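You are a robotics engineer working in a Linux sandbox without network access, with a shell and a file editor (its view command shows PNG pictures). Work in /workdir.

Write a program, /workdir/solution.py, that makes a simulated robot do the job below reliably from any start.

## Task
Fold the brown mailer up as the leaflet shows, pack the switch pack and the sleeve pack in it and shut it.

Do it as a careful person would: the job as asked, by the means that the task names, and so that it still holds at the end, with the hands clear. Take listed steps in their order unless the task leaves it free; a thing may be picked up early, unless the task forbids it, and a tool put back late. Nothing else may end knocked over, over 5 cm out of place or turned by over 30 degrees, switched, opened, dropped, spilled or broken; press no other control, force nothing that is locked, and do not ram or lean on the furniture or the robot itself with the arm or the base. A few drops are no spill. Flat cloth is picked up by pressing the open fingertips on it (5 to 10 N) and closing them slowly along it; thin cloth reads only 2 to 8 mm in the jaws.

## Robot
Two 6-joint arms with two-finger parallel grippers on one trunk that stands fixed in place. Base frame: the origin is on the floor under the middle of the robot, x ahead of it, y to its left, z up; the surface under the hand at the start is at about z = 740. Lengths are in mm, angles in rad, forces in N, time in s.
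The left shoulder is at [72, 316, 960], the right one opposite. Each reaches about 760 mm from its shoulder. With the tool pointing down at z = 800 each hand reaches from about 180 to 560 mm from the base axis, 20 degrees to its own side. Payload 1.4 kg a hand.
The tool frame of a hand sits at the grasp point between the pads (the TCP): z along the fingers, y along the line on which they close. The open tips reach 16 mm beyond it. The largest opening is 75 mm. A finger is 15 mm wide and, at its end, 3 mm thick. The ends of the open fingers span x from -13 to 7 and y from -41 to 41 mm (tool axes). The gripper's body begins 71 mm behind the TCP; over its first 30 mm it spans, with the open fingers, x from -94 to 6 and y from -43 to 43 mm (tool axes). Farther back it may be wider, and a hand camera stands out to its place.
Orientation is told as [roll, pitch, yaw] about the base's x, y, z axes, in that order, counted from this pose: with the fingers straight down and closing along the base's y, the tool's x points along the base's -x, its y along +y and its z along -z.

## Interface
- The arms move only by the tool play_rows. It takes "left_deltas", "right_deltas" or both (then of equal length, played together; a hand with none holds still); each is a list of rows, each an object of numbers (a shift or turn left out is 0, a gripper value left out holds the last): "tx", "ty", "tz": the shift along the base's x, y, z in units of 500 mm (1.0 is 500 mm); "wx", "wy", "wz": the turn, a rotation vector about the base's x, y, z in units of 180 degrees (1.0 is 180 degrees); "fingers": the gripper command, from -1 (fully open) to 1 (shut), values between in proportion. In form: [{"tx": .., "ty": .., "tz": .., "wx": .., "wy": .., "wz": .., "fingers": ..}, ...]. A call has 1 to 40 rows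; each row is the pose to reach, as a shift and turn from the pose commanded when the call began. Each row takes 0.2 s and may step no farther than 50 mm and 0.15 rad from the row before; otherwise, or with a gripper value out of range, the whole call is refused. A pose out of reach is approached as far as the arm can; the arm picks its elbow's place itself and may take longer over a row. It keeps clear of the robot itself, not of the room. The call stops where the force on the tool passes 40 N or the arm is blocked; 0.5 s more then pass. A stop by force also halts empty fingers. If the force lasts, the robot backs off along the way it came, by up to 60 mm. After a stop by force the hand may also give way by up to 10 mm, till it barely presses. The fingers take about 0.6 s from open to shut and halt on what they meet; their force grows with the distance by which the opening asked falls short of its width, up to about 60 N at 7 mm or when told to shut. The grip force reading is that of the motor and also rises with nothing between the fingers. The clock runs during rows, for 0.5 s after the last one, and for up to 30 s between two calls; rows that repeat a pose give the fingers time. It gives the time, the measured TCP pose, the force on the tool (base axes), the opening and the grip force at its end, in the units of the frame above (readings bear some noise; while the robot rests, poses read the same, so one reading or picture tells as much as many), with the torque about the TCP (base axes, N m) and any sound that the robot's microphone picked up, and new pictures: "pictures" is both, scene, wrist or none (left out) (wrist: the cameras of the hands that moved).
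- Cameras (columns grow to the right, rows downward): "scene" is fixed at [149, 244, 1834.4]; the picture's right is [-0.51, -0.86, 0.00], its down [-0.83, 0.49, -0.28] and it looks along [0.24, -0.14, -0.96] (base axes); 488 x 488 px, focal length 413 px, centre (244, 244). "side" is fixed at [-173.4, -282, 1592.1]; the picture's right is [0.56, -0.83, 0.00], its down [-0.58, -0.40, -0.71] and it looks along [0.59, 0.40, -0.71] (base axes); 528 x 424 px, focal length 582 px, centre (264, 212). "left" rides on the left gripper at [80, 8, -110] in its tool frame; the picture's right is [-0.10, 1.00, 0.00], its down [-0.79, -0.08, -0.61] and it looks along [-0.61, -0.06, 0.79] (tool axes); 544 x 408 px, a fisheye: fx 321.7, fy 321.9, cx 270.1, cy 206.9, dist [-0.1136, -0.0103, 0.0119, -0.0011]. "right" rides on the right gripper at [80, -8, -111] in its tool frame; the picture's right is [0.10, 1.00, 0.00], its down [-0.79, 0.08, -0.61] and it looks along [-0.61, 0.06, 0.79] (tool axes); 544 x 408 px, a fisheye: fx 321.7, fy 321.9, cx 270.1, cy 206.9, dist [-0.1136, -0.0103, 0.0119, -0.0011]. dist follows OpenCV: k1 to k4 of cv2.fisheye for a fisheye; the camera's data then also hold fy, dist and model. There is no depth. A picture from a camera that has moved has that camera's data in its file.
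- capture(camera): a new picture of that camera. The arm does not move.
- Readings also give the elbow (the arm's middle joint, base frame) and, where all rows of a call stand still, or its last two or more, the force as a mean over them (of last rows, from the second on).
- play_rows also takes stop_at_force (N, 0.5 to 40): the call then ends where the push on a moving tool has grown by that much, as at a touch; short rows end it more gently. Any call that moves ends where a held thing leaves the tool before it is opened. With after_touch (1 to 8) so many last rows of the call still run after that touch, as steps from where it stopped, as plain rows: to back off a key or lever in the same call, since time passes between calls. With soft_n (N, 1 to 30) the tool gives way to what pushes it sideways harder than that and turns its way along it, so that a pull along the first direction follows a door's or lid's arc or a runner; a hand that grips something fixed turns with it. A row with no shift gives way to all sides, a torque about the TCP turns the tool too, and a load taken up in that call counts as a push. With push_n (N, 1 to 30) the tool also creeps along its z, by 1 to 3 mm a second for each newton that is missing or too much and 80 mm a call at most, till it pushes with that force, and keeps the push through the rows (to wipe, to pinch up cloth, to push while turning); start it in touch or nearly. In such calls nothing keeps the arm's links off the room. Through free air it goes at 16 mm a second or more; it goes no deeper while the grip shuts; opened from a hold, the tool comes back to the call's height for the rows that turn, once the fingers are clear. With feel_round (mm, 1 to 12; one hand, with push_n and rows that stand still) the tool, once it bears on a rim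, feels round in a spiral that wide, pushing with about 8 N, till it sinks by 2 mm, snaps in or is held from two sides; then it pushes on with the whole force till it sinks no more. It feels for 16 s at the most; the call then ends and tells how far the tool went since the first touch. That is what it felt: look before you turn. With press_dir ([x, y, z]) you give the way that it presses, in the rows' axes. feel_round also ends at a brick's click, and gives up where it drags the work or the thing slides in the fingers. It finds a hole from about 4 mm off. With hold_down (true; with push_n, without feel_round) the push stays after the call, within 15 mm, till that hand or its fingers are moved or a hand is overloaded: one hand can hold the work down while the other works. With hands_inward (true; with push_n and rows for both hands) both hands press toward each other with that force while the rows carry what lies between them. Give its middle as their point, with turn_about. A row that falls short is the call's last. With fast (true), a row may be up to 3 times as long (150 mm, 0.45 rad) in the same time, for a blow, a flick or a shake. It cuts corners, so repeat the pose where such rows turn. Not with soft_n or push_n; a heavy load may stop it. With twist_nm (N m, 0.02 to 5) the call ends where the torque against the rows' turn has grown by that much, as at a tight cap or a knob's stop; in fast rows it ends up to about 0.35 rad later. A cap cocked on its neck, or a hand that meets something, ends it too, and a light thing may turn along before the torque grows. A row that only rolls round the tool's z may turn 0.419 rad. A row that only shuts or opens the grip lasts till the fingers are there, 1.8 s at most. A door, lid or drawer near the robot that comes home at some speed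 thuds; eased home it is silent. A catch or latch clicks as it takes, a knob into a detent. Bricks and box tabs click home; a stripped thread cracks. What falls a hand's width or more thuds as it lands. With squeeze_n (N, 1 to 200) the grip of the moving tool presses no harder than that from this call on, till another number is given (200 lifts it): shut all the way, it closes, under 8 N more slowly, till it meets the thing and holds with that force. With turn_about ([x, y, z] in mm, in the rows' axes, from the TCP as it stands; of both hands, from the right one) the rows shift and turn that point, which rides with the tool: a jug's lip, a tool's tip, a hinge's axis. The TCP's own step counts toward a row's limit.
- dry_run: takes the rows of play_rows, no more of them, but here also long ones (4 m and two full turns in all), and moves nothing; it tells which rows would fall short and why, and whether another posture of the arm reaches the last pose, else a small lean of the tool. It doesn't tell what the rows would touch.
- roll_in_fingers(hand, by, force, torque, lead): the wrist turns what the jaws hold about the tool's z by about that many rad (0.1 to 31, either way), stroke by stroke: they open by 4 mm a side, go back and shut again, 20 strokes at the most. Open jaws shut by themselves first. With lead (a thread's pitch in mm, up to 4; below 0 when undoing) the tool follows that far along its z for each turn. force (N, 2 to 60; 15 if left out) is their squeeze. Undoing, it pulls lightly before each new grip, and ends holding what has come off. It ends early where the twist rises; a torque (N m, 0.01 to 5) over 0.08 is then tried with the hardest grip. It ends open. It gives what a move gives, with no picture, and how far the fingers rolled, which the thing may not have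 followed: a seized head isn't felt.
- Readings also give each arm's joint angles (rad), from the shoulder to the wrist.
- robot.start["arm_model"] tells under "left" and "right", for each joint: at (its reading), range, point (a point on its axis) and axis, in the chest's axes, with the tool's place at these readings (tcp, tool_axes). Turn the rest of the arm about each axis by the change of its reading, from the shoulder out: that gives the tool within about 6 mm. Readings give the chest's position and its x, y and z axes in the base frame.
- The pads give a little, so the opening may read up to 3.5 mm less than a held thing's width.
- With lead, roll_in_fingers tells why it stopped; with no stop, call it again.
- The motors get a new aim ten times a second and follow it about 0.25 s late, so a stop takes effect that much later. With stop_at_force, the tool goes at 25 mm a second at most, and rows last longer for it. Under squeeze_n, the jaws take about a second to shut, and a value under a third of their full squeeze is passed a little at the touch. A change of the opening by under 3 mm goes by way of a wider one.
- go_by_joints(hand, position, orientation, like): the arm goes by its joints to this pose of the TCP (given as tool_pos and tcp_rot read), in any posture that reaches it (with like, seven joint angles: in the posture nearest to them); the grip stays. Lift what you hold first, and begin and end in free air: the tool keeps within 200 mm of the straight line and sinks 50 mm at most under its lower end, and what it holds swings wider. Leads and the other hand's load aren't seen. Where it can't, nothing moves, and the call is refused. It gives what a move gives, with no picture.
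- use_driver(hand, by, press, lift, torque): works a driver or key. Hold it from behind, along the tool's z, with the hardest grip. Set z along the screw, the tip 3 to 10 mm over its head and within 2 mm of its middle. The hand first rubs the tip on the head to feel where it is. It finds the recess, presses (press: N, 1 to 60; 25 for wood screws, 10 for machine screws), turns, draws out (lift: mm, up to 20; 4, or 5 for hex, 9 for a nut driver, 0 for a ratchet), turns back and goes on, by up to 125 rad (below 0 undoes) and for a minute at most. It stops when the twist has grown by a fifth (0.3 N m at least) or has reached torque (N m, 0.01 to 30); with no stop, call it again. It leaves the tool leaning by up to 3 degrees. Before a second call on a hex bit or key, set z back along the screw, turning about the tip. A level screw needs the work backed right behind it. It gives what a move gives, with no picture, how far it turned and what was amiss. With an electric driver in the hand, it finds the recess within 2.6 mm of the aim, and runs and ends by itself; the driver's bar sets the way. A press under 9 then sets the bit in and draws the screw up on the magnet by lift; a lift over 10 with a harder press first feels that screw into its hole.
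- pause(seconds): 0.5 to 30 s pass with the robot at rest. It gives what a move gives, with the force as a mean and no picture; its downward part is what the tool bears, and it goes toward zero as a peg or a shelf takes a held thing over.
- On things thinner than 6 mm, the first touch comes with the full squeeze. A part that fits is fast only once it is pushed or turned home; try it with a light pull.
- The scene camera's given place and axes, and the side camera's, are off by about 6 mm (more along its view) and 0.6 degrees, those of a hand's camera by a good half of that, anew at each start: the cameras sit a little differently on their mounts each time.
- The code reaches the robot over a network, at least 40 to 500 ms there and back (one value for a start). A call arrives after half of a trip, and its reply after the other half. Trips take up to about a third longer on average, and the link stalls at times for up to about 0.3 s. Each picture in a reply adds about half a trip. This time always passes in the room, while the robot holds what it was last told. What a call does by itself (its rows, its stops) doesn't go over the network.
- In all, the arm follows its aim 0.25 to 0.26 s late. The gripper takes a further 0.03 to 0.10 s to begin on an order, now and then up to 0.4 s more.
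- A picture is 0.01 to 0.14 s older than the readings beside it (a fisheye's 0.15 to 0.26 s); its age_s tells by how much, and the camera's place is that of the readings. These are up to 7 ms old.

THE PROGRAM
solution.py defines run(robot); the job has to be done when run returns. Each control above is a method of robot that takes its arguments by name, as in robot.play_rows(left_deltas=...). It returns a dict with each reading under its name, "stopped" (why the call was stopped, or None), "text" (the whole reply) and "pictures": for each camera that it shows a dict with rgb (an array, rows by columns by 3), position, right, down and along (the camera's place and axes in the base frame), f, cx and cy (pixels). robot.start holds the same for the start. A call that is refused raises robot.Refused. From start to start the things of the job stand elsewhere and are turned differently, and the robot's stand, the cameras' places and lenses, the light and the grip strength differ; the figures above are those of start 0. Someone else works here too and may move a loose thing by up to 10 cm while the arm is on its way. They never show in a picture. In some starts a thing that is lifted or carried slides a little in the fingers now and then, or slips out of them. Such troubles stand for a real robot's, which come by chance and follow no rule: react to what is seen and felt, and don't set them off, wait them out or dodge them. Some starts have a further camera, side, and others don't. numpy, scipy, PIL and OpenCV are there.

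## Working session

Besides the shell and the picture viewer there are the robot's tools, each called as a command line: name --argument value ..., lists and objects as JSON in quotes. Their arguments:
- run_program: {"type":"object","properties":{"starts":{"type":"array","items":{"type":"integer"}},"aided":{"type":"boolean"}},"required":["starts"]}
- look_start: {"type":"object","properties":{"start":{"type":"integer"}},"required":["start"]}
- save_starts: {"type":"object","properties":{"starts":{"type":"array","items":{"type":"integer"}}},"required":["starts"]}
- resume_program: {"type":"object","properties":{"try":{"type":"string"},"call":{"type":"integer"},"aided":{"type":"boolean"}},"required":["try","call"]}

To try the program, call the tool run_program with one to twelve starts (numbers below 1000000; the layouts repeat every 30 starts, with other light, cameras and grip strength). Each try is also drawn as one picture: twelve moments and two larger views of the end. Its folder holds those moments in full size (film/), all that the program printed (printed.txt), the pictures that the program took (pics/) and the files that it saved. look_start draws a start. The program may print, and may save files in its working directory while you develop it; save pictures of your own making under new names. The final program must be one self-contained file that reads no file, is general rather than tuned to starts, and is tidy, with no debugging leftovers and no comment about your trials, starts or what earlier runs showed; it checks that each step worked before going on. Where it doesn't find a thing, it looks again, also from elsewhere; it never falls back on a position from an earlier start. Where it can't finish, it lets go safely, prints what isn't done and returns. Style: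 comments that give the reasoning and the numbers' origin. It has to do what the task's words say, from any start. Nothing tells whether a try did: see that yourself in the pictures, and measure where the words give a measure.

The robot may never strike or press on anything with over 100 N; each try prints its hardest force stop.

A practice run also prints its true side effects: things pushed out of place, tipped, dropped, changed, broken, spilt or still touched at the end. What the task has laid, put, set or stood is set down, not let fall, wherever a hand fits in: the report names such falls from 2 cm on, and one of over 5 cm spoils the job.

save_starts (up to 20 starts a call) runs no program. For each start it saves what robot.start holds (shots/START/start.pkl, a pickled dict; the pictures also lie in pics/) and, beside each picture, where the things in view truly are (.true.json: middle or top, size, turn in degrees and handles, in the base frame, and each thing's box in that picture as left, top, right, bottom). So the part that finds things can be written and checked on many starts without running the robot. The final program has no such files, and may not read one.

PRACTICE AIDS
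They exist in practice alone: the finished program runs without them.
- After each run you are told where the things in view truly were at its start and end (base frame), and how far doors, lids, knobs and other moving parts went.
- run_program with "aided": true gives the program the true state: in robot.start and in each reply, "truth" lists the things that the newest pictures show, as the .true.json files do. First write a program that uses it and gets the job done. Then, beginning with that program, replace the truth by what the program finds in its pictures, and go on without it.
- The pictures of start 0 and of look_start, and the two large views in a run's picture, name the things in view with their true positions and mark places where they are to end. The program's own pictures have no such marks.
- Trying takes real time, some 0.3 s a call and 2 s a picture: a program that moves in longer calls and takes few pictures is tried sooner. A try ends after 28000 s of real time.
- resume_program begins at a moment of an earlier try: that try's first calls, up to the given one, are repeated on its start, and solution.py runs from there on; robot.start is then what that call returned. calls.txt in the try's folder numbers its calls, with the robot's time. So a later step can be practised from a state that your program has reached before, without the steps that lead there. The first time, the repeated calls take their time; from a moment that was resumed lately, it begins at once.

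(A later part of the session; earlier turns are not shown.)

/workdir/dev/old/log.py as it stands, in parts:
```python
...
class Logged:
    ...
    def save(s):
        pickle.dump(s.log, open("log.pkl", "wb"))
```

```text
truly, at the start (base frame, mm): brown mailer middle [412.0, -38.0, 742.0], turned -31.0 degrees; switch pack middle [489.0, -235.0, 749.0], turned -5.0 degrees; brown mailer inside top [414.0, -35.0, 743.0], turned -31.0 degrees; sleeve pack middle [613.0, 317.0, 748.0], turned 130.0 degrees; brown mailer front wall middle [367.0, -112.0, 742.0], turned to -0.0 degrees (shut 90.0, open 0.0); brown mailer right front ear middle [465.0, -171.0, 742.0], turned to -0.0 degrees (shut 90.0, open 0.0); brown mailer left front ear middle [269.0, -52.0, 742.0], turned to -0.0 degrees (shut 90.0, open 0.0); brown mailer right outer wall middle [518.0, -103.0, 742.0], turned to -0.0 degrees (shut 90.0, open 0.0); brown mailer right wall top middle [547.0, -121.0, 742.0], turned to -0.0 degrees (shut 90.0, open 0.0); brown mailer left outer wall middle [306.0, 26.0, 742.0], turned to -0.1 degrees (shut 90.0, open 0.0); brown mailer right inner wall middle [575.0, -138.0, 742.0], turned to -0.0 degrees (shut 90.0, open 0.0); brown mailer left wall top middle [277.0, 44.0, 742.0], turned to -0.0 degrees (shut 90.0, open 0.0); brown mailer back wall middle [457.0, 36.0, 742.0], turned to -0.1 degrees (shut 90.0, open 0.0); brown mailer right back ear middle [554.0, -25.0, 742.0], turned to -0.0 degrees (shut 90.0, open 0.0); brown mailer left inner wall middle [248.0, 61.0, 741.0], turned to -0.0 degrees (shut 90.0, open 0.0); brown mailer left back ear middle [358.0, 94.0, 742.0], turned to -0.0 degrees (shut 90.0, open 0.0)
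truly, at the end (base frame, mm): brown mailer middle [408.0, 19.0, 741.0], turned -88.0 degrees; switch pack middle [407.0, 19.0, 752.0], turned 92.0 degrees; brown mailer inside top [412.0, 19.0, 743.0], turned -88.0 degrees; sleeve pack middle [407.0, 21.0, 769.0], turned 91.0 degrees; scrap tray middle [505.0, -540.0, 754.0], turned -90.0 degrees; rusty switch middle [410.0, -650.0, 744.0], turned -85.0 degrees; brown mailer left wall top middle [405.0, 109.0, 803.0], turned to 89.4 degrees (shut 90.0, open 0.0); brown mailer left front ear middle [373.0, 108.0, 772.0], turned to 89.5 degrees (shut 90.0, open 0.0); brown mailer left outer wall middle [405.0, 112.0, 772.0], turned to 89.5 degrees (shut 90.0, open 0.0); brown mailer left inner wall middle [405.0, 105.0, 773.0], turned to 89.9 degrees (shut 90.0, open 0.0); brown mailer left lid wing middle [406.0, 100.0, 778.0], turned to 91.1 degrees (shut 90.0, open 0.0); brown mailer right wall top middle [410.0, -71.0, 803.0], turned to 84.5 degrees (shut 90.0, open 0.0); brown mailer right front ear middle [378.0, -72.0, 772.0], turned to 89.5 degrees (shut 90.0, open 0.0); brown mailer left back ear middle [436.0, 110.0, 770.0], turned to 89.5 degrees (shut 90.0, open 0.0); brown mailer right outer wall middle [410.0, -75.0, 772.0], turned to 89.6 degrees (shut 90.0, open 0.0); brown mailer right inner wall middle [410.0, -68.0, 773.0], turned to 94.8 degrees (shut 90.0, open 0.0)
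truly, parts that move: brown mailer front wall turns from 90 (shut) to 0 (open) degrees: -0 at the start, -0 to 147.7 on the way, 87.9 at the end; brown mailer right front ear turns from 90 (shut) to 0 (open) degrees: -0 at the start, -27.9 to 156.6 on the way, 89.5 at the end; brown mailer left front ear turns from 90 (shut) to 0 (open) degrees: -0 at the start, -23.6 to 154.7 on the way, 89.5 at the end; brown mailer right outer wall turns from 90 (shut) to 0 (open) degrees: -0 at the start, -7.2 to 90 on the way, 89.6 at the end; brown mailer right wall top turns from 90 (shut) to 0 (open) degrees: -0 at the start, -0.7 to 98.8 on the way, 84.5 at the end; brown mailer left outer wall turns from 90 (shut) to 0 (open) degrees: -0.1 at the start, -1.1 to 90.4 on the way, 89.5 at the end; brown mailer right inner wall turns from 90 (shut) to 0 (open) degrees: -0 at the start, -0 to 110.4 on the way, 94.8 at the end; brown mailer left wall top turns from 90 (shut) to 0 (open) degrees: -0 at the start, -0.9 to 98.3 on the way, 89.4 at the end
The mailer is folded, packed and shut.

start 201: the program ran to its end; ended at 1240 s after 485 calls; force stops 0; side effects: none; picture: runs/123_start201/film.png
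truly, at the start (base frame, mm): brown mailer middle [490.0, -59.0, 741.0], turned -108.0 degrees; switch pack middle [483.0, -373.0, 749.0], turned -85.0 degrees; brown mailer inside top [494.0, -61.0, 743.0], turned -108.0 degrees; sleeve pack middle [468.0, 338.0, 748.0], turned -67.0 degrees; brown mailer right inner wall middle [429.0, -241.0, 741.0], turned to 0.0 degrees (shut 90.0, open 0.0); rusty switch middle [460.0, -700.0, 744.0], turned -85.0 degrees; scrap tray middle [555.0, -590.0, 754.0], turned -90.0 degrees; brown mailer right wall top middle [440.0, -209.0, 741.0], turned to 0.0 degrees (shut 90.0, open 0.0); brown mailer right front ear middle [372.0, -141.0, 741.0], turned to -0.0 degrees (shut 90.0, open 0.0); brown mailer right outer wall middle [451.0, -177.0, 741.0], turned to -0.0 degrees (shut 90.0, open 0.0)
truly, at the end (base frame, mm): brown mailer middle [424.0, 9.0, 741.0], turned -92.0 degrees; switch pack middle [421.0, 8.0, 752.0], turned 89.0 degrees; brown mailer inside top [428.0, 9.0, 743.0], turned -92.0 degrees; sleeve pack middle [421.0, 4.0, 769.0], turned -92.0 degrees; brown mailer left wall top middle [427.0, 99.0, 803.0], turned to 90.4 degrees (shut 90.0, open 0.0); brown mailer left front ear middle [395.0, 100.0, 771.0], turned to 89.5 degrees (shut 90.0, open 0.0); scrap tray middle [555.0, -590.0, 754.0], turned -90.0 degrees; brown mailer left outer wall middle [427.0, 102.0, 772.0], turned to 89.5 degrees (shut 90.0, open 0.0); brown mailer right wall top middle [420.0, -82.0, 803.0], turned to 86.7 degrees (shut 90.0, open 0.0); brown mailer right front ear middle [389.0, -80.0, 771.0], turned to 89.5 degrees (shut 90.0, open 0.0); brown mailer left inner wall middle [427.0, 95.0, 772.0], turned to 88.9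 degrees (shut 90.0, open 0.0); brown mailer left lid wing middle [427.0, 90.0, 778.0], turned to 90.8 degrees (shut 90.0, open 0.0); brown mailer right outer wall middle [420.0, -85.0, 772.0], turned to 89.6 degrees (shut 90.0, open 0.0); rusty switch middle [460.0, -700.0, 744.0], turned -85.0 degrees; brown mailer right inner wall middle [421.0, -78.0, 773.0], turned to 92.6 degrees (shut 90.0, open 0.0); brown mailer left back ear middle [458.0, 98.0, 770.0], turned to 89.5 degrees (shut 90.0, open 0.0)
truly, parts that move: brown mailer right inner wall turns from 90 (shut) to 0 (open) degrees: 0 at the start, 0 to 110.3 on the way, 92.6 at the end; brown mailer right wall top turns from 90 (shut) to 0 (open) degrees: 0 at the start, -1.1 to 98.4 on the way, 86.7 at the end; brown mailer right front ear turns from 90 (shut) to 0 (open) degrees: -0 at the start, -29.1 to 158.6 on the way, 89.5 at the end; brown mailer right outer wall turns from 90 (shut) to 0 (open) degrees: -0 at the start, -8.1 to 90.2 on the way, 89.6 at the end; brown mailer front wall turns from 90 (shut) to 0 (open) degrees: 0 at the start, 0 to 148 on the way, 89.1 at the end; brown mailer left outer wall turns from 90 (shut) to 0 (open) degrees: -0 at the start, -0.7 to 90 on the way, 89.5 at the end; brown mailer left front ear turns from 90 (shut) to 0 (open) degrees: -0 at the start, -25.1 to 155.9 on the way, 89.5 at the end; brown mailer back wall turns from 90 (shut) to 0 (open) degrees: -0 at the start, -0.2 to 146.9 on the way, 91.1 at the end
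The mailer is folded, packed and shut.

start 202: the program ran to its end; ended at 1251 s after 482 calls; force stops 0; side effects: none; picture: runs/123_start202/film.png
truly, at the start (base frame, mm): brown mailer middle [402.0, 77.0, 741.0], turned -117.0 degrees; switch pack middle [409.0, -253.0, 749.0], turned -41.0 degrees; brown mailer inside top [405.0, 75.0, 743.0], turned -117.0 degrees; sleeve pack middle [383.0, 360.0, 748.0], turned 119.0 degrees; brown mailer left front ear middle [378.0, 218.0, 741.0], turned to -0.0 degrees (shut 90.0, open 0.0); brown mailer right inner wall middle [315.0, -93.0, 741.0], turned to 0.0 degrees (shut 90.0, open 0.0); brown mailer right wall top middle [330.0, -64.0, 741.0], turned to 0.0 degrees (shut 90.0, open 0.0); brown mailer right front ear middle [273.0, 14.0, 741.0], turned to -0.0 degrees (shut 90.0, open 0.0); brown mailer right outer wall middle [345.0, -34.0, 741.0], turned to -0.0 degrees (shut 90.0, open 0.0); brown mailer front wall middle [324.0, 116.0, 741.0], turned to 0.0 degrees (shut 90.0, open 0.0); brown mailer left outer wall middle [458.0, 187.0, 741.0], turned to -0.0 degrees (shut 90.0, open 0.0); brown mailer left wall top middle [473.0, 217.0, 741.0], turned to 0.0 degrees (shut 90.0, open 0.0); brown mailer right back ear middle [426.0, -64.0, 741.0], turned to 0.0 degrees (shut 90.0, open 0.0); brown mailer left inner wall middle [489.0, 247.0, 741.0], turned to 0.0 degrees (shut 90.0, open 0.0); brown mailer left back ear middle [530.0, 140.0, 741.0], turned to 0.0 degrees (shut 90.0, open 0.0); brown mailer back wall middle [479.0, 37.0, 741.0], turned to -0.0 degrees (shut 90.0, open 0.0)
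truly, at the end (base frame, mm): brown mailer middle [408.0, 10.0, 741.0], turned -90.0 degrees; switch pack middle [407.0, 9.0, 752.0], turned 89.0 degrees; brown mailer inside top [412.0, 10.0, 743.0], turned -90.0 degrees; sleeve pack middle [407.0, 12.0, 769.0], turned 90.0 degrees; scrap tray middle [455.0, -540.0, 754.0], turned -90.0 degrees; rusty switch middle [360.0, -650.0, 744.0], turned -85.0 degrees; brown mailer left wall top middle [409.0, 100.0, 803.0], turned to 87.1 degrees (shut 90.0, open 0.0); brown mailer left front ear middle [377.0, 100.0, 771.0], turned to 89.5 degrees (shut 90.0, open 0.0); brown mailer left outer wall middle [409.0, 104.0, 772.0], turned to 89.6 degrees (shut 90.0, open 0.0); brown mailer right wall top middle [408.0, -80.0, 803.0], turned to 82.9 degrees (shut 90.0, open 0.0); switch lead middle [505.0, -637.0, 742.0]; brown mailer right front ear middle [376.0, -80.0, 771.0], turned to 89.5 degrees (shut 90.0, open 0.0); brown mailer left inner wall middle [409.0, 96.0, 773.0], turned to 92.2 degrees (shut 90.0, open 0.0); brown mailer left lid wing middle [409.0, 91.0, 778.0], turned to 91.7 degrees (shut 90.0, open 0.0); brown mailer right outer wall middle [408.0, -84.0, 772.0], turned to 89.6 degrees (shut 90.0, open 0.0); brown mailer left back ear middle [440.0, 100.0, 770.0], turned to 89.5 degrees (shut 90.0, open 0.0)
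truly, parts that move: brown mailer left front ear turns from 90 (shut) to 0 (open) degrees: -0 at the start, -24.5 to 154.7 on the way, 89.5 at the end; brown mailer right inner wall turns from 90 (shut) to 0 (open) degrees: 0 at the start, 0 to 112 on the way, 96.4 at the end; brown mailer right wall top turns from 90 (shut) to 0 (open) degrees: 0 at the start, -1.1 to 98.2 on the way, 82.9 at the end; brown mailer right front ear turns from 90 (shut) to 0 (open) degrees: -0 at the start, -28.8 to 154.9 on the way, 89.5 at the end; brown mailer right outer wall turns from 90 (shut) to 0 (open) degrees: -0 at the start, -8.7 to 90.4 on the way, 89.6 at the end; brown mailer front wall turns from 90 (shut) to 0 (open) degrees: 0 at the start, -0.1 to 148 on the way, 89.1 at the end; brown mailer left outer wall turns from 90 (shut) to 0 (open) degrees: -0 at the start, -0.5 to 90.4 on the way, 89.6 at the end; brown mailer left wall top turns from 90 (shut) to 0 (open) degrees: 0 at the start, -1 to 97.4 on the way, 87.1 at the end
The mailer is folded, packed and shut.

start 203: the program ran to its end; ended at 1172 s after 461 calls; force stops 0; side effects: none; picture: runs/123_start203/film.png
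truly, at the start (base frame, mm): brown mailer middle [432.0, 86.0, 741.0], turned -97.0 degrees; switch pack middle [485.0, -244.0, 749.0], turned -151.0 degrees; brown mailer inside top [436.0, 85.0, 743.0], turned -97.0 degrees; sleeve pack middle [484.0, 394.0, 748.0], turned 137.0 degrees; brown mailer left front ear middle [361.0, 210.0, 741.0], turned to -0.0 degrees (shut 90.0, open 0.0); brown mailer left outer wall middle [447.0, 209.0, 741.0], turned to -0.0 degrees (shut 90.0, open 0.0); brown mailer front wall middle [346.0, 96.0, 741.0], turned to 0.0 degrees (shut 90.0, open 0.0); brown mailer left wall top middle [451.0, 243.0, 741.0], turned to 0.0 degrees (shut 90.0, open 0.0); brown mailer left inner wall middle [455.0, 276.0, 741.0], turned to 0.0 degrees (shut 90.0, open 0.0); brown mailer right front ear middle [333.0, -18.0, 741.0], turned to -0.0 degrees (shut 90.0, open 0.0); brown mailer left back ear middle [531.0, 189.0, 741.0], turned to 0.0 degrees (shut 90.0, open 0.0); brown mailer right wall top middle [413.0, -71.0, 741.0], turned to 0.0 degrees (shut 90.0, open 0.0); brown mailer right inner wall middle [409.0, -104.0, 741.0], turned to 0.0 degrees (shut 90.0, open 0.0); brown mailer right outer wall middle [417.0, -37.0, 741.0], turned to -0.0 degrees (shut 90.0, open 0.0); brown mailer back wall middle [519.0, 75.0, 741.0], turned to -0.0 degrees (shut 90.0, open 0.0); brown mailer left lid wing middle [617.0, 168.0, 741.0], turned to 0.0 degrees (shut 90.0, open 0.0)
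truly, at the end (base frame, mm): brown mailer middle [411.0, 3.0, 741.0], turned -91.0 degrees; switch pack middle [411.0, 1.0, 752.0], turned -92.0 degrees; brown mailer inside top [415.0, 2.0, 743.0], turned -91.0 degrees; sleeve pack middle [410.0, -2.0, 769.0], turned 88.0 degrees; scrap tray middle [505.0, -540.0, 754.0], turned -90.0 degrees; rusty switch middle [410.0, -650.0, 744.0], turned -85.0 degrees; brown mailer left wall top middle [413.0, 93.0, 803.0], turned to 88.1 degrees (shut 90.0, open 0.0); brown mailer left front ear middle [382.0, 93.0, 771.0], turned to 89.5 degrees (shut 90.0, open 0.0); brown mailer right wall top middle [409.0, -88.0, 803.0], turned to 90.2 degrees (shut 90.0, open 0.0); brown mailer left outer wall middle [414.0, 96.0, 772.0], turned to 89.5 degrees (shut 90.0, open 0.0); brown mailer right front ear middle [377.0, -87.0, 771.0], turned to 89.5 degrees (shut 90.0, open 0.0); brown mailer left inner wall middle [413.0, 89.0, 773.0], turned to 91.2 degrees (shut 90.0, open 0.0); brown mailer right outer wall middle [409.0, -91.0, 772.0], turned to 89.5 degrees (shut 90.0, open 0.0); brown mailer left lid wing middle [414.0, 84.0, 778.0], turned to 92.0 degrees (shut 90.0, open 0.0); brown mailer right inner wall middle [409.0, -84.0, 772.0], turned to 89.2 degrees (shut 90.0, open 0.0); brown mailer left back ear middle [444.0, 92.0, 770.0], turned to 89.5 degrees (shut 90.0, open 0.0)
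truly, parts that move: brown mailer left front ear turns from 90 (shut) to 0 (open) degrees: -0 at the start, -25.7 to 152.8 on the way, 89.5 at the end; brown mailer left outer wall turns from 90 (shut) to 0 (open) degrees: -0 at the start, -0.5 to 90.1 on the way, 89.5 at the end; brown mailer front wall turns from 90 (shut) to 0 (open) degrees: 0 at the start, 0 to 148.3 on the way, 89.1 at the end; brown mailer left wall top turns from 90 (shut) to 0 (open) degrees: 0 at the start, -0.9 to 98.1 on the way, 88.1 at the end; brown mailer left inner wall turns from 90 (shut) to 0 (open) degrees: 0 at the start, -0.1 to 110.9 on the way, 91.2 at the end; brown mailer right front ear turns from 90 (shut) to 0 (open) degrees: -0 at the start, -30.3 to 156.1 on the way, 89.5 at the end; brown mailer left back ear turns from 90 (shut) to 0 (open) degrees: 0 at the start, -20.4 to 148 on the way, 89.5 at the end; brown mailer right wall top turns from 90 (shut) to 0 (open) degrees: 0 at the start, -1.1 to 98.5 on the way, 90.2 at the end
The mailer is folded, packed and shut.
```

```bash
cd /workdir; cat runs/123_start199/calls.txt; ls runs/123_start199/pics; grep -n "def \|^class" src/d_rig.py src/f_setup.py src/e_bench.py
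```

```text
1 0.1 s capture
2 5.3 s play_rows
3 5.3 s capture
4 6.7 s play_rows
5 6.7 s capture
6 7.8 s play_rows
7 7.8 s capture
8 9.1 s play_rows
9 12.1 s play_rows
10 14.1 s play_rows
000_left.json
000_left.png
000_right.json
000_right.png
000_scene.json
000_scene.png
000_side.json
000_side.png
001_scene.json
001_scene.png
004_scene.json
004_scene.png
006_scene.json
006_scene.png
008_scene.json
008_scene.png
src/d_rig.py:5:class Trouble(Exception):
src/d_rig.py:14:def lattice(low, high, step=1e9):
src/d_rig.py:20:def arm_solids(links):
src/d_rig.py:24:def crust(solids):
src/d_rig.py:30:def mount_gap(links):
src/d_rig.py:37:def hand_planes(opening):
src/d_rig.py:42:class Arm:
src/d_rig.py:50:    def __init__(self, hand, world, start):
src/d_rig.py:60:    def read(self, reply):
src/d_rig.py:65:    def strain(self):
src/d_rig.py:70:    def resync(self):
src/d_rig.py:77:    def now(self):
src/d_rig.py:80:    def tip(self):
src/d_rig.py:83:    def miss(self):
src/d_rig.py:86:    def shortfall(self):
src/d_rig.py:89:    def posture(self, T):
src/d_rig.py:94:    def solids(self):
src/d_rig.py:97:    def room(self, T):
src/d_rig.py:105:    def clearance(self, T, openings, points, table=TABLE):
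src/d_rig.py:131:    def command(self, T, force, lag=0):
src/d_rig.py:142:    def order(self, T, force):
src/d_rig.py:159:    def line(self, *stops, speed=80.0):
src/d_rig.py:176:class Rig:
src/d_rig.py:179:    def __init__(self, robot):
src/d_rig.py:189:    def play(self, plans, **options):
src/d_rig.py:216:    def _play_steps(self, steps, options):
src/d_rig.py:233:    def _send(self, steps, options):
src/d_rig.py:253:    def move(self, arm, *stops, speed=80.0, **options):
src/d_rig.py:256:    def other(self, arm):
src/d_rig.py:259:    def card(self, **angles):
src/d_rig.py:263:    def obstacles(self, arm):
src/d_rig.py:268:    def route(self, arm, T, opening=None):
src/d_rig.py:278:        def far(a, b):
src/d_rig.py:281:        def check(q):
src/d_rig.py:287:        def reach(a, b, slack):
src/d_rig.py:298:        def grow(tree, target, slack):
src/d_rig.py:337:    def travel(self, arm, T, opening=None):
src/d_rig.py:348:    def settle(self, *arms, within=1.0):
src/d_rig.py:361:    def wait(self, seconds):
src/d_rig.py:366:    def view(self, name):
src/d_rig.py:383:def aim(yaw=0.0, lean=0.0, spin=0.0):
src/d_rig.py:388:def hand_at(point, R, at=TIP):
src/d_rig.py:393:def low_corner(R, opening):
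src/f_setup.py:3:class Setup(Bench):
src/f_setup.py:6:    def stand_back(self, *arms):
src/f_setup.py:15:    def note_table(self, view):
src/f_setup.py:22:    def survey(self):
src/f_setup.py:37:    def note_things(self):
src/f_setup.py:46:    def note_pack(self, name, T):
src/f_setup.py:53:    def viewpoint(self, arm, opening, back, height, yaw, lean, spin, at=TIP):
src/f_setup.py:64:    def seat_camera(self, arm):
src/f_setup.py:84:    def calibrate(self, arm):
src/e_bench.py:3:def bench_at(x, y, heading):
src/e_bench.py:7:def poses_of(arm, stops):
src/e_bench.py:12:class Bench(Rig):
src/e_bench.py:21:    def bench(self):
src/e_bench.py:24:    def place(self):
src/e_bench.py:27:    def put(self, point, R, at=TIP):
src/e_bench.py:30:    def along(self, *vector):
src/e_bench.py:35:    def track(self):
src/e_bench.py:47:    def see(self, moved=1.0, doubt=(), cameras=HANDS, **beliefs):
src/e_bench.py:70:    def explain(self, views, doubt):
src/e_bench.py:87:    def watch(self, *arms, opening=75, level=False):
src/e_bench.py:96:    def rest(self, *arms):
src/e_bench.py:103:    def approach(self, arm, task, target, opening, back=(0, 0, -50)):
src/e_bench.py:114:    def release(self, *arms):
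src/e_bench.py:123:    def pinch(self, arm, least=0.6):
src/e_bench.py:129:    def press_pose(self, point, R, opening):
src/e_bench.py:132:    def flap_pose(self, arm):
src/e_bench.py:136:    def hold_flap(self, arm):
src/e_bench.py:142:    def front_pose(self, arm, angle=None):
src/e_bench.py:147:    def hold_front(self, arm, angle):
src/e_bench.py:156:    def side_pose(self, arm):
src/e_bench.py:159:    def side_hold(self, arm):
src/e_bench.py:162:    def hold_side(self, arm, force=8):
src/e_bench.py:172:    def crowding(self, card):
src/e_bench.py:177:        def lack(G):
src/e_bench.py:183:    def bring(self, wish, poses, shapes=(), by=None):
src/e_bench.py:190:        def lack(place, most=np.inf):
src/e_bench.py:216:    def slide(self, arm, goal):
src/e_bench.py:228:    def next_place(self, goal):
src/e_bench.py:232:        def middle(place):      # of the whole blank, which turns in the least room about this point
src/e_bench.py:244:    def strokes(self, arm, place):
src/e_bench.py:264:    def pair_of_strokes(self, place):
src/e_bench.py:268:        def apart(left, right):
src/e_bench.py:278:    def drag(self, goal):
```

View /workdir/runs/123_start199/film.png

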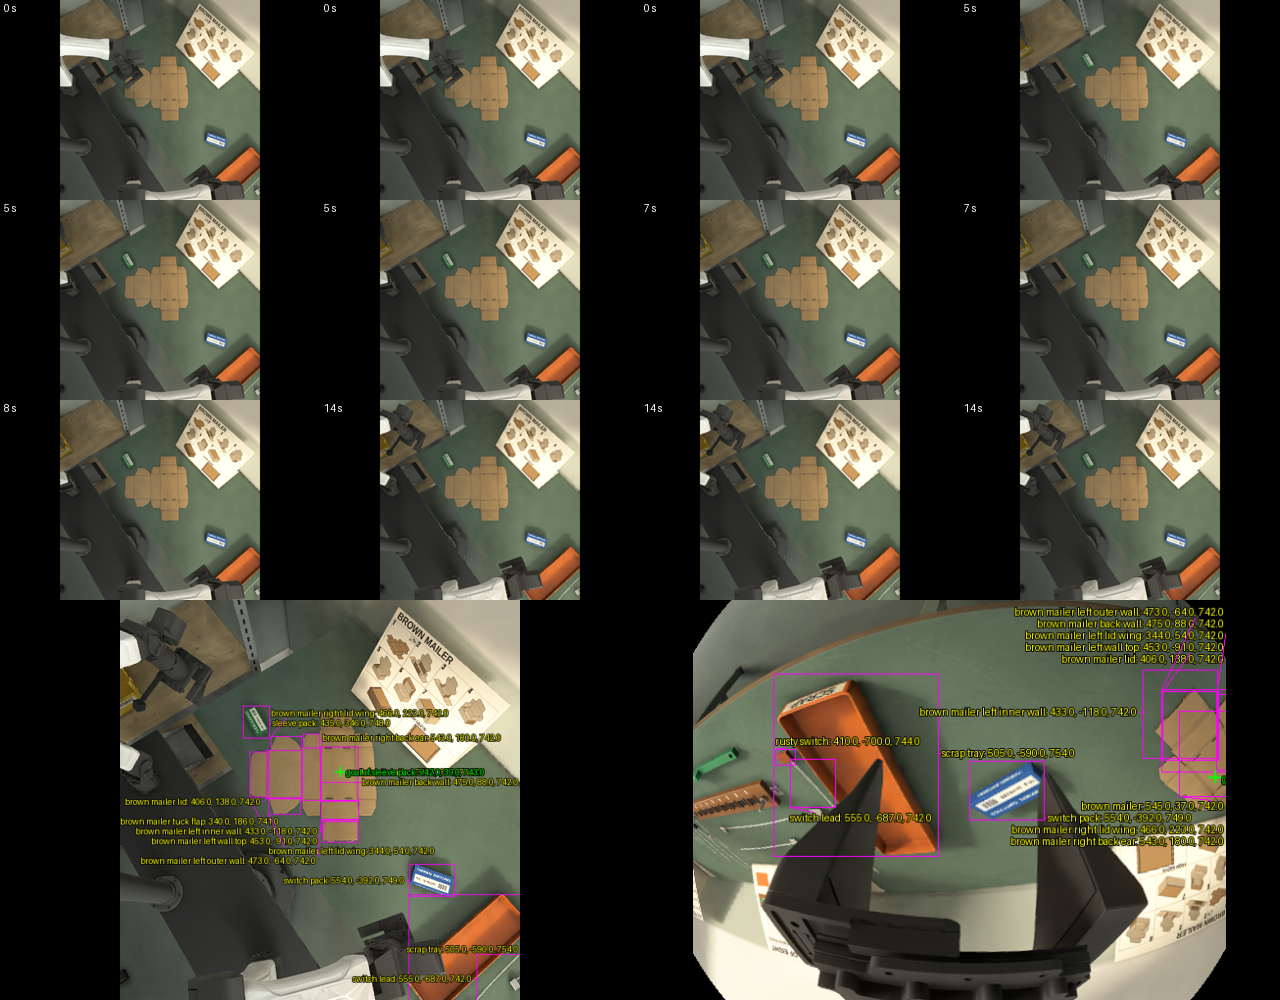

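```bash
cd /workdir; sed -n 1,110p src/f_setup.py; sed -n 1,41p src/d_rig.py; sed -n 95,130p src/d_rig.py;  sed -n 176,382p src/d_rig.py; sed -n 85,122p src/e_bench.py
```

```text
class Setup(Bench):
    """Finding the things, and measuring the arms against the flat blank."""

    def stand_back(self, *arms):
        """The arms fold up and swing outwards as far as is safe, where they hide least from the scene camera."""
        for arm in arms:
            self.release(arm)
            poses = [pose(turn(Z, arm.sign * yaw), (60, arm.sign * 300, 975)) @ hand_at(195 * X, aim(0, 8))
                     for yaw in range(80, 0, -10)]
            points = self.obstacles(arm)
            self.travel(arm, max(poses, key=lambda T: min(arm.clearance(T, {75}, points), 20)), 75)

    def note_table(self, view):
        """Furniture may stand beyond the table's ends, so the arms stay within 5 cm of them."""
        self.table = Table(view)
        self.things = {"leaflet": self.table.leaflet, "tray": self.table.tray}
        for arm, end in zip((self.right, self.left), self.table.ends):
            arm.bound = max(arm.bound, min(abs(end), 620) + 50)

    def survey(self):
        w = self.world
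        w.expect(x=(430, 15), y=(30, 15))       # only the middle of the search, which covers all that the arms reach
        self.note_table(self.view("scene"))
        self.stand_back(self.left, self.right)
        for camera in self.fixed:
            view = self.view(camera)
            score, x, y, yaw = find_mailer(view, w, 300, np.arange(-180, 180, 3.0))
            if score > 0.5:
                w.expect(x=(x, 15), y=(y, 15), yaw=(yaw, 4))
                w.fit([view])
                self.overview = [view]
                return self.note_things()
        raise Trouble("the flat mailer is not to be seen")

    def note_things(self):
        """Read the table and the packs from the survey's picture, with the camera's place as it is now known."""
        view = self.overview[0]
        view.T = self.world.camera(view)
        self.note_table(view)
        self.packs = {}
        for name in PACKS:
            self.note_pack(name, find_pack(view, name, (450, 0), 620))

    def note_pack(self, name, T):
        self.packs[name] = T
        self.things.pop(name, None)
        if T is not None:
            half = PACKS[name][0] / 2
            self.things[name] = apply(T, lattice(-half, half, 10))

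    def viewpoint(self, arm, opening, back, height, yaw, lean, spin, at=TIP):
        """Go to a pose over the middle of the blank, leaning more or standing farther back where the arm must."""
        g, middle, points = arm.sign, apply(self.bench(), 45 * X), self.obstacles(arm)
        away = middle - (60, 300 * g, TABLE)
        bearing = deg(np.arctan2(away[1], away[0]))
        for farther, more in itertools.product((0, 25, -25, 50, -50, 80, -80, 120), range(0, 31, 6)):
            T = hand_at(middle - (back + farther) * unit(away) + height * Z,
                        aim(bearing + g * yaw, lean + more, g * spin), at)
            if arm.room(T) > 0.2 and arm.clearance(T, {opening}, points) > 35:
                return self.travel(arm, T, opening)

    def seat_camera(self, arm):
        """Find how the hand's camera sits on its mount from where it sees the open fingertips against the blank.
        An edge behind a tip or light on its face misleads by some pixels, 1 mm each, so three pictures must agree."""
        mount, model, seats = self.given_mount[arm.hand], [(5, s * 38.5, 15.5) for s in (1, -1)], []
        for back, spin in itertools.product((0, 25, -25), (0, 30, -30, -60)):
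            self.viewpoint(arm, 75, back, 0, 0, 5, spin, TIP + 0.7 * (TIP - mount[:3, 3]))
            self.track()
            view = self.view(arm.hand)
            tips = finger_tips(view, mount, 75)
            if tips is None:
                continue
            fit = optimize.least_squares(lambda d: (view.project(mount @ pose(None, d), model) - tips).ravel(), 0 * X)
            if abs(fit.fun).max() < 2:
                seats.append(fit.x)
                agreeing = [seat for seat in seats if abs(seat - np.median(seats, 0)).max() < 1]
                if len(agreeing) >= 3:
                    self.world.mount[arm.hand] = mount @ pose(None, np.mean(agreeing, 0))
                    return
        raise Trouble(f"the {arm.hand} hand's camera does not make out the fingertips")

    def calibrate(self, arm):
        """The joints read up to 4 degrees wrong, which is some 3 cm at the fingers. The blank's outline is known,
        so pictures of it from six postures give these errors, to a millimetre or two at the fingers."""
        w, good = self.world, 0
        postures = ((-20, 90, 0, 25, 0), (0, 60, -50, 40, 30), (30, 70, 0, 10, 70), (-40, 60, 0, 45, 0),
                    (20, 60, 45, 35, -50), (60, 50, 0, 0, -75))
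        self.seat_camera(arm)
        for posture in postures * 2:
            self.viewpoint(arm, 0, *posture)
            self.track()
            before = w.saved()
            if w.fit([self.view(arm.hand)], rounds=12) > 0.7:
                good += 1
            else:
                w.restore(before)
            arm.goal = arm.now()
            if good == len(postures):
                self.measured += 1
                self.note_things()
                return self.rest(arm)
        raise Trouble(f"the {arm.hand} hand's camera does not make out the blank")


# ---- Moving

class Trouble(Exception):
    """A step did not work."""


# Boxes round the upper arm, the forearm and the two wrist links: link, lower corner, upper corner.
ARM_BOXES = ((1, (-40, -45, -40), (40, 45, 305)), (2, (-40, -40, 20), (280, 40, 100)),
             (3, (-32, -33, -32), (105, 33, 94)), (4, (-32, -32, -32), (70, 32, 40)))


def lattice(low, high, step=1e9):
    """Points all through a box, its corners at least."""
    axes = [np.linspace(a, b, 2 + int((b - a) / step)) for a, b in zip(low, high)]
    return np.stack(np.meshgrid(*axes, indexing="ij"), -1).reshape(-1, 3)


def arm_solids(links):
    return [apply(links[k], lattice(low, high)) for k, low, high in ARM_BOXES]


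def crust(solids):
    """Points on and between the corners of these solids."""
    solids, s = np.array(solids), np.array([0, 0.25, 0.5])[:, None]
    return (solids[:, :, None, None] * s + solids[:, None, :, None] * (1 - s)).reshape(-1, 3)


def mount_gap(links):
    """How far a hand and wrist stay from the beam that carries the arms (up to x = 160, from z = 830 to 900)."""
    p = crust([*apply(links[-1], hand_solids(0)[10:]), *arm_solids(links)[2:]])
    return np.maximum(p[:, 0] - 160, abs(p[:, 2] - 865) - 35).min()


@functools.lru_cache(None)
def hand_planes(opening):
    planes = [np.unique(ConvexHull(solid).equations.round(4), axis=0) for solid in hand_solids(opening)]
    return np.array([np.resize(p, (10, 4)) for p in planes])


        return list(apply(self.now(), hand_solids(self.opening))) + arm_solids(chain(self.hand, self.q))

    def room(self, T):
        """How far (rad) the joints stay from their ends at this pose; below 0 out of reach."""
        q = self.world.true_joints(self.hand, T)
        if q is None:
            return -1.0
        q = q - rad(self.world.x[World.AT[self.hand]][:6])
        return min((q - LIMITS[:, 0]).min(), (LIMITS[:, 1] - q).min())

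    def clearance(self, T, openings, points, table=TABLE):
        """How far the arm at T and its load stay from these points, the table and the robot's own mount."""
        q = self.world.true_joints(self.hand, T)
        if q is None:
            return -99.0
        links = chain(self.hand, q)
        links = T @ inv(links[-1]) @ np.array(links)
        corners = np.array([*apply(T, hand_solids(max(openings))), *arm_solids(links)[:0:-1]])
        gaps = [corners[..., 2].min() - table, self.bound - (self.sign * corners[..., 1]).max(), mount_gap(links)]
        if gaps[-1] < 60:       # the robot's own check goes by the readings
            gaps.append(mount_gap(chain(self.hand, self.command(T, np.zeros(3)))))
        p = apply(inv(T), points)
        p = p[(abs(p - (7, 0, -92)) < (140, 100, 148)).all(1)]
        for planes in map(hand_planes, openings) if len(p) else ():
            gaps.append((planes[..., :3] @ p.T + planes[..., 3:]).max(1).min())
        high = points[points[:, 2] > TABLE + 50]
        boxes = [(links[k], lower, upper, high) for k, lower, upper in ARM_BOXES[1:] if len(high)]
        if self.load is not None:
            seat, half = self.load
            boxes.append((T @ seat, -half, half, points))
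            gaps.append(apply(T @ seat, lattice(-half, half))[:, 2].min() - table)
        for frame, lower, upper, near in boxes:
            p = apply(inv(frame), near)
            gaps.append(np.maximum(lower - p, p - upper).max(1).min())
        return min(gaps)

class Rig:
    """The robot, seen through the calibration."""

    def __init__(self, robot):
        self.robot, self.world = robot, World()
        self.arms = {h: Arm(h, self.world, robot.start) for h in HANDS}
        self.left, self.right = self.arms.values()
        self.fixed = [c for c in ("scene", "side") if c in robot.start["pictures"]]
        self.given_mount = {h: inv(read_pose(robot.start, h)) @ View(h, robot.start["pictures"][h]).given
                            for h in HANDS}
        self.world.mount = dict(self.given_mount)
        self.heard, self.things = "", {}

    def play(self, plans, **options):
        """Play the rows of one arm or of both ({arm: rows}); the shorter plan waits at its end."""
        count = max(len(rows) for rows in plans.values())
        before = {arm: (arm.goal, arm.force, arm.lag) for arm in plans}
        try:
            steps = [{arm: (arm.order(T, force), opening) for arm, plan in plans.items()
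                      for T, force, opening in [plan[min(k, len(plan) - 1)]]} for k in range(count)]
        except Trouble:
            for arm in plans:
                arm.goal, arm.force, arm.lag = before[arm]
            raise
        held = {arm: (arm.told, None) for arm in self.arms.values() if arm not in plans}
        for _ in range(4):
            steps, why = self._play_steps(steps, options)
            if not why:
                return
            # A fingertip that skips on the table trips the force limit for an instant; that drops the
            # commands of both hands. With no load left, the rest of the move is taken up again.
            # So it is when a flap that was only pushed along gets away from the fingers.
            harmless = "limit" in why or "left the tool" in why and all(arm.load is None for arm in plans)
            if not harmless or max(np.linalg.norm(arm.felt) for arm in self.arms.values()) > 25:
                break
            steps = [{**{arm: (arm.told, None) for arm in plans}, **held}] + [{**held, **step} for step in steps]
        for arm in self.arms.values():
            arm.goal, arm.force, arm.lag, arm.trim = arm.now(), np.zeros(3), np.zeros(6), np.zeros(6)
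        raise Trouble(why)

    def _play_steps(self, steps, options):
        """Send the commands in calls of 40 rows; gives those that are left after a stop, and its reason."""
        fine, last = [], {arm: arm.told for arm in steps[0]}
        for step in steps:
            parts = int(np.ceil(max(max(np.linalg.norm(T[:3, 3] - last[a][:3, 3]) / 49, 0.5,
                                        np.linalg.norm(rotvec(T[:3, :3] @ last[a][:3, :3].T)) / 0.147)
                                    for a, (T, _) in step.items())))
            fine += [{a: (between(last[a], T, j / parts), opening) for a, (T, opening) in step.items()}
                     for j in range(1, parts + 1)]
            last = {a: T for a, (T, _) in step.items()}
        for k in range(0, len(fine), 40):
            why = self._send(fine[k:k + 40], options)
            if why:
                row = re.search(r"row (\d+)", why)
                return fine[k + (max(int(row[1]) - 2, 0) if row else 0):], why
        return [], None

    def _send(self, steps, options):
        call = {}
        for arm in steps[0]:
            rows = call[arm.hand + "_deltas"] = []
            for T, opening in (step[arm] for step in steps):
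                change = np.r_[(T[:3, 3] - arm.told[:3, 3]) / 500, rotvec(T[:3, :3] @ arm.told[:3, :3].T) / np.pi]
                rows.append(dict(zip(("tx", "ty", "tz", "wx", "wy", "wz"), map(float, change))))
                if opening is not None:
                    rows[-1]["fingers"] = float(1 - opening / 37.5)
        reply = self.robot.play_rows(**call, **options)
        self.heard += reply["text"]
        why = reply["stopped"] or next((line for line in reply["text"].split("\n") if "out of reach" in line), None)
        for arm in self.arms.values():
            arm.read(reply)
            if reply["stopped"] or why and arm in steps[-1]:
                arm.told, arm.doubt = read_pose(reply, arm.hand), 0.9
            elif arm in steps[-1]:
                arm.told = steps[-1][arm][0]
        return why

    def move(self, arm, *stops, speed=80.0, **options):
        self.play({arm: arm.line(*stops, speed=speed)}, **options)

    def other(self, arm):
        return self.right if arm is self.left else self.left

    def card(self, **angles):
        """Points all over the mailer, folded as it is but for these creases."""
        return np.concatenate([apply(F, SKIN[name]) for name, F in self.world.panels(**angles).items()])

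    def obstacles(self, arm):
        """Points on all that this arm must keep off: the mailer, the other things and the other arm."""
        other = np.unique((crust(self.other(arm).solids()) / 8).round(), axis=0) * 8
        return np.concatenate([self.card(), other, *self.things.values()])

    def route(self, arm, T, opening=None):
        """Rows to T that keep clear of everything: two trees of postures grow from the ends till they meet."""
        if arm.room(T) < -0.05:
            raise Trouble(f"the {arm.hand} hand can't reach {T[:3, 3].round()}")
        points, ends = self.obstacles(arm), [arm.posture(E) for E in (arm.goal, T)]
        widths = {round(arm.opening), round(arm.opening if opening is None else opening)}
        base = T @ inv(chain(arm.hand, ends[1])[-1])
        tight = [(apply(E, TIP), arm.clearance(E, widths, points)) for E in (arm.goal, T)]
        lever = np.array([400, 350, 350, 250, 200, 130])    # about the mm that the hand goes for each rad

        def far(a, b):
            return np.linalg.norm((a - b) * lever, axis=-1)

        def check(q):
            """The pose, its room, and what that lacks of 20 mm (the arm cuts corners), or less near a tight end."""
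            P = base @ chain(arm.hand, q)[-1]
            free = arm.clearance(P, widths, points)
            return P, free, min(20, *(g + 0.12 * np.linalg.norm(apply(P, TIP) - p) for p, g in tight)) - free

        def reach(a, b, slack):
            """The postures on the straight way from a towards b, as far as it is free."""
            way, free = [a], 0
            while far(way[-1], b) > 0.01:
                q = way[-1] + (b - way[-1]) * min(1, np.clip(free - 10, 12, 45) / far(way[-1], b))
                _, free, lack = check(q)
                if lack > slack:
                    break
                way.append(q)
            return way

        def grow(tree, target, slack):
            nearest = int(far(np.array([path[-1] for path in tree]), target).argmin())
            way = reach(tree[nearest][-1], target, slack)
            tree += [tree[nearest] + [q] for q in way[1:]]
            return tree[-1 if len(way) > 1 else nearest]
        trees, dice = [[[q]] for q in ends], np.random.default_rng(0)
        shifts = np.array([(0, 0, 0), (0, 0, 60), (0, 70, 20), (-60, 0, 30), (-30, 60, 120)]) * (1, SIGN[arm.hand], 1)
        first = [self.world.true_joints(arm.hand, pose(None, d) @ E) for d in shifts for E in (arm.goal, T)]
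        for k in range(1200):
            slack = min(2 + k / 40, 11)
            target = first[k] if k < len(first) else None
            if target is None:
                target = (ends[k % 2] + (ends[1 - k % 2] - ends[k % 2]) * dice.random()
                          + dice.normal(0, (0.4, 0.5, 0.5, 0.4, 0.3, 0.3)))
            if k > 1:
                target = np.clip(target, LIMITS[:, 0] + 0.12, LIMITS[:, 1] - 0.12)
            one = grow(trees[k % 2], target, slack)
            other = grow(trees[1 - k % 2], one[-1], slack)
            if far(one[-1], other[-1]) <= 0.01:
                break
        else:
            raise Trouble(f"the {arm.hand} hand finds no clear way to {T[:3, 3].round()}")
        way = (one + other[-2::-1])[::-1 if k % 2 else 1]
        for _ in range(8 * (len(way) - 2)):     # short cuts
            i, j = sorted(dice.integers(0, len(way) - 1, 2))
            a, b = (way[n] + (way[n + 1] - way[n]) * dice.choice(ways) for n, ways in ((i, (0, 0.5)), (j, (0.5, 1))))
            if i < j and far(reach(a, b, slack / 2)[-1], b) <= 0.01:
                way = way[:i + 1] + [a, b] + way[j + 1:]
                way = way[:1] + [q for p, q in zip(way, way[1:]) if far(p, q) > 0.01]
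        # 170 mm/s in the open, and half of that where there is little room.
        rows, step = [], 17
        for a, b in zip(way, way[1:]):
            while far(a, b) > 0.01:
                a = a + (b - a) * min(1, step / far(a, b))
                P, free, _ = check(a)
                rows.append((P, np.zeros(3), opening))
                step = 34 if free > 35 else 17
        return rows or [(T, np.zeros(3), opening)]

    def travel(self, arm, T, opening=None):
        rows = self.route(arm, T, opening)
        if len(rows) < 3 and opening is not None and abs(opening - arm.opening) > 3:
            rows += rows[-1:] * 2
        elif np.allclose(T, arm.goal, atol=0.1):
            return
        arm.trim = np.zeros(6)
        self.play({arm: rows})
        if len(rows) > 5 and arm.load is None:
            arm.resync()

    def settle(self, *arms, within=1.0):
        """Nudge free arms on till their fingertips are where they should be."""
        for _ in range(3):
            off = [arm for arm in arms if np.linalg.norm(arm.miss()) > within]
            if not off:
                break
            for arm in off:
                short = arm.shortfall()
                lag = np.clip(arm.lag + short / rad(0.15), -1, 1)
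                arm.trim = np.clip(arm.trim + short * (0.8 - 0.2 * abs(lag - arm.lag)), -0.02, 0.02)
                arm.lag = lag
            self.play({arm: [(arm.goal, arm.force, None)] for arm in off})

    def wait(self, seconds):
        while seconds > 0:
            self.robot.pause(seconds=min(seconds, 30))
            seconds -= 30

    def view(self, name):
        """A new picture, with the arms masked out."""
        view = View(name, self.robot.capture(camera=name)["pictures"][name])
        if name in HANDS:
            arm = self.arms[name]
            q = joints_for(name, view.given @ inv(self.given_mount[name]))
            arm.q = arm.q if q is None else q
            view.joints, view.strain = arm.q, arm.strain()
        view.T = self.world.camera(view)
        for arm in self.arms.values():
            if arm.hand == name:
                view.hide(self.world.mount[name], hand_solids(arm.opening)[:11], 5)
            else:
                view.hide(view.T, arm.solids(), 6 if name in HANDS else 3)
        return view


        return share

    def watch(self, *arms, opening=75, level=False):
        """Free hands go to where their cameras look into the mailer from their side, or level across its top."""
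        x, y, height, yaw, lean = (-15, 150, 32, 88, 40) if level else (-25, 180, 170, 75, 26)
        for arm in arms:
            self.release(arm)
            *middle, heading = self.place()
            self.travel(arm, bench_at(*middle, np.clip(heading, -12, 12))
                        @ hand_at((x, arm.sign * y, height), aim(-arm.sign * yaw, lean)), opening)

    def rest(self, *arms):
        for arm in arms:
            self.release(arm)
            self.travel(arm, hand_at((290, arm.sign * 410, 920), aim(arm.sign * 15, 15)), 75)

    # Taking hold and letting go

    def approach(self, arm, task, target, opening, back=(0, 0, -50)):
        """Bring the hand to `back` (tool axes) short of target(). Unless the other hand holds the mailer,
        someone may shift it meanwhile, and then the hand follows it."""
        self.release(arm)
        for _ in range(3):
            self.travel(arm, target() @ pose(None, back), opening)
            if self.other(arm).task or not self.track():
                break
            self.see(3)
        arm.task, arm.way_out = task, (opening, back)

    def release(self, *arms):
        """Take the force off, open the jaws and draw back the way the hand came."""
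        for arm in arms:
            if arm.task:
                (opening, back), arm.task = arm.way_out, None
                ways = [arm.goal @ pose(None, back), shifted(arm.goal, 40 * Z), arm.goal]
                self.move(arm, {}, dict(open=opening, rows=1 + 2 * (abs(opening - arm.opening) > 3)),
                          max(ways, key=lambda T: min(arm.room(T), -0.03)), speed=70, squeeze_n=200)
```

```bash
cd /workdir; python3 - <<'E'
from PIL import Image
d='runs/123_start199/pics/'
ims=[Image.open(d+n).convert('RGB') for n in ('000_scene.png','004_scene.png','000_side.png','000_left.png')]
M=Image.new('RGB',(1100,1000))
for i,im in enumerate(ims): M.paste(im,(i%2*550,i//2*500))
M.save('dev/a.png')
E
cat runs/123_start199/pics/000_scene.json runs/123_start199/pics/000_side.json runs/123_start199/pics/000_left.json | tr -d ' \n'; ls shots | tr '\n' ' '
```

```text
{"position":[230.5,-274.9,1779.9],"right":[0.8022,-0.597,0.0],"down":[-0.567,-0.7618,-0.3133],"along":[0.1871,0.2514,-0.9496],"f":427.8,"cx":244.0,"cy":244.0,"age_s":0.086}{"position":[513.8,-828.0,1395.2],"right":[0.9993,-0.0382,0.0],"down":[-0.0234,-0.6123,-0.7903],"along":[0.0302,0.7897,-0.6127],"f":429.2,"cx":264.0,"cy":212.0,"age_s":0.079}{"position":[224.8,140.1,1068.0],"right":[0.1028,0.9947,-0.003],"down":[0.7857,-0.0793,0.6135],"along":[0.6101,-0.0655,-0.7896],"f":321.7,"cx":270.1,"cy":206.9,"fy":321.9,"dist":[-0.1136,-0.0103,0.0119,-0.0011],"model":"fisheye","age_s":0.239}0 1 10 11 12 13 14 15 16 17 18 19 2 20 21 22 23 24 25 26 27 28 29 3 4 5 6 7 8 9 
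```

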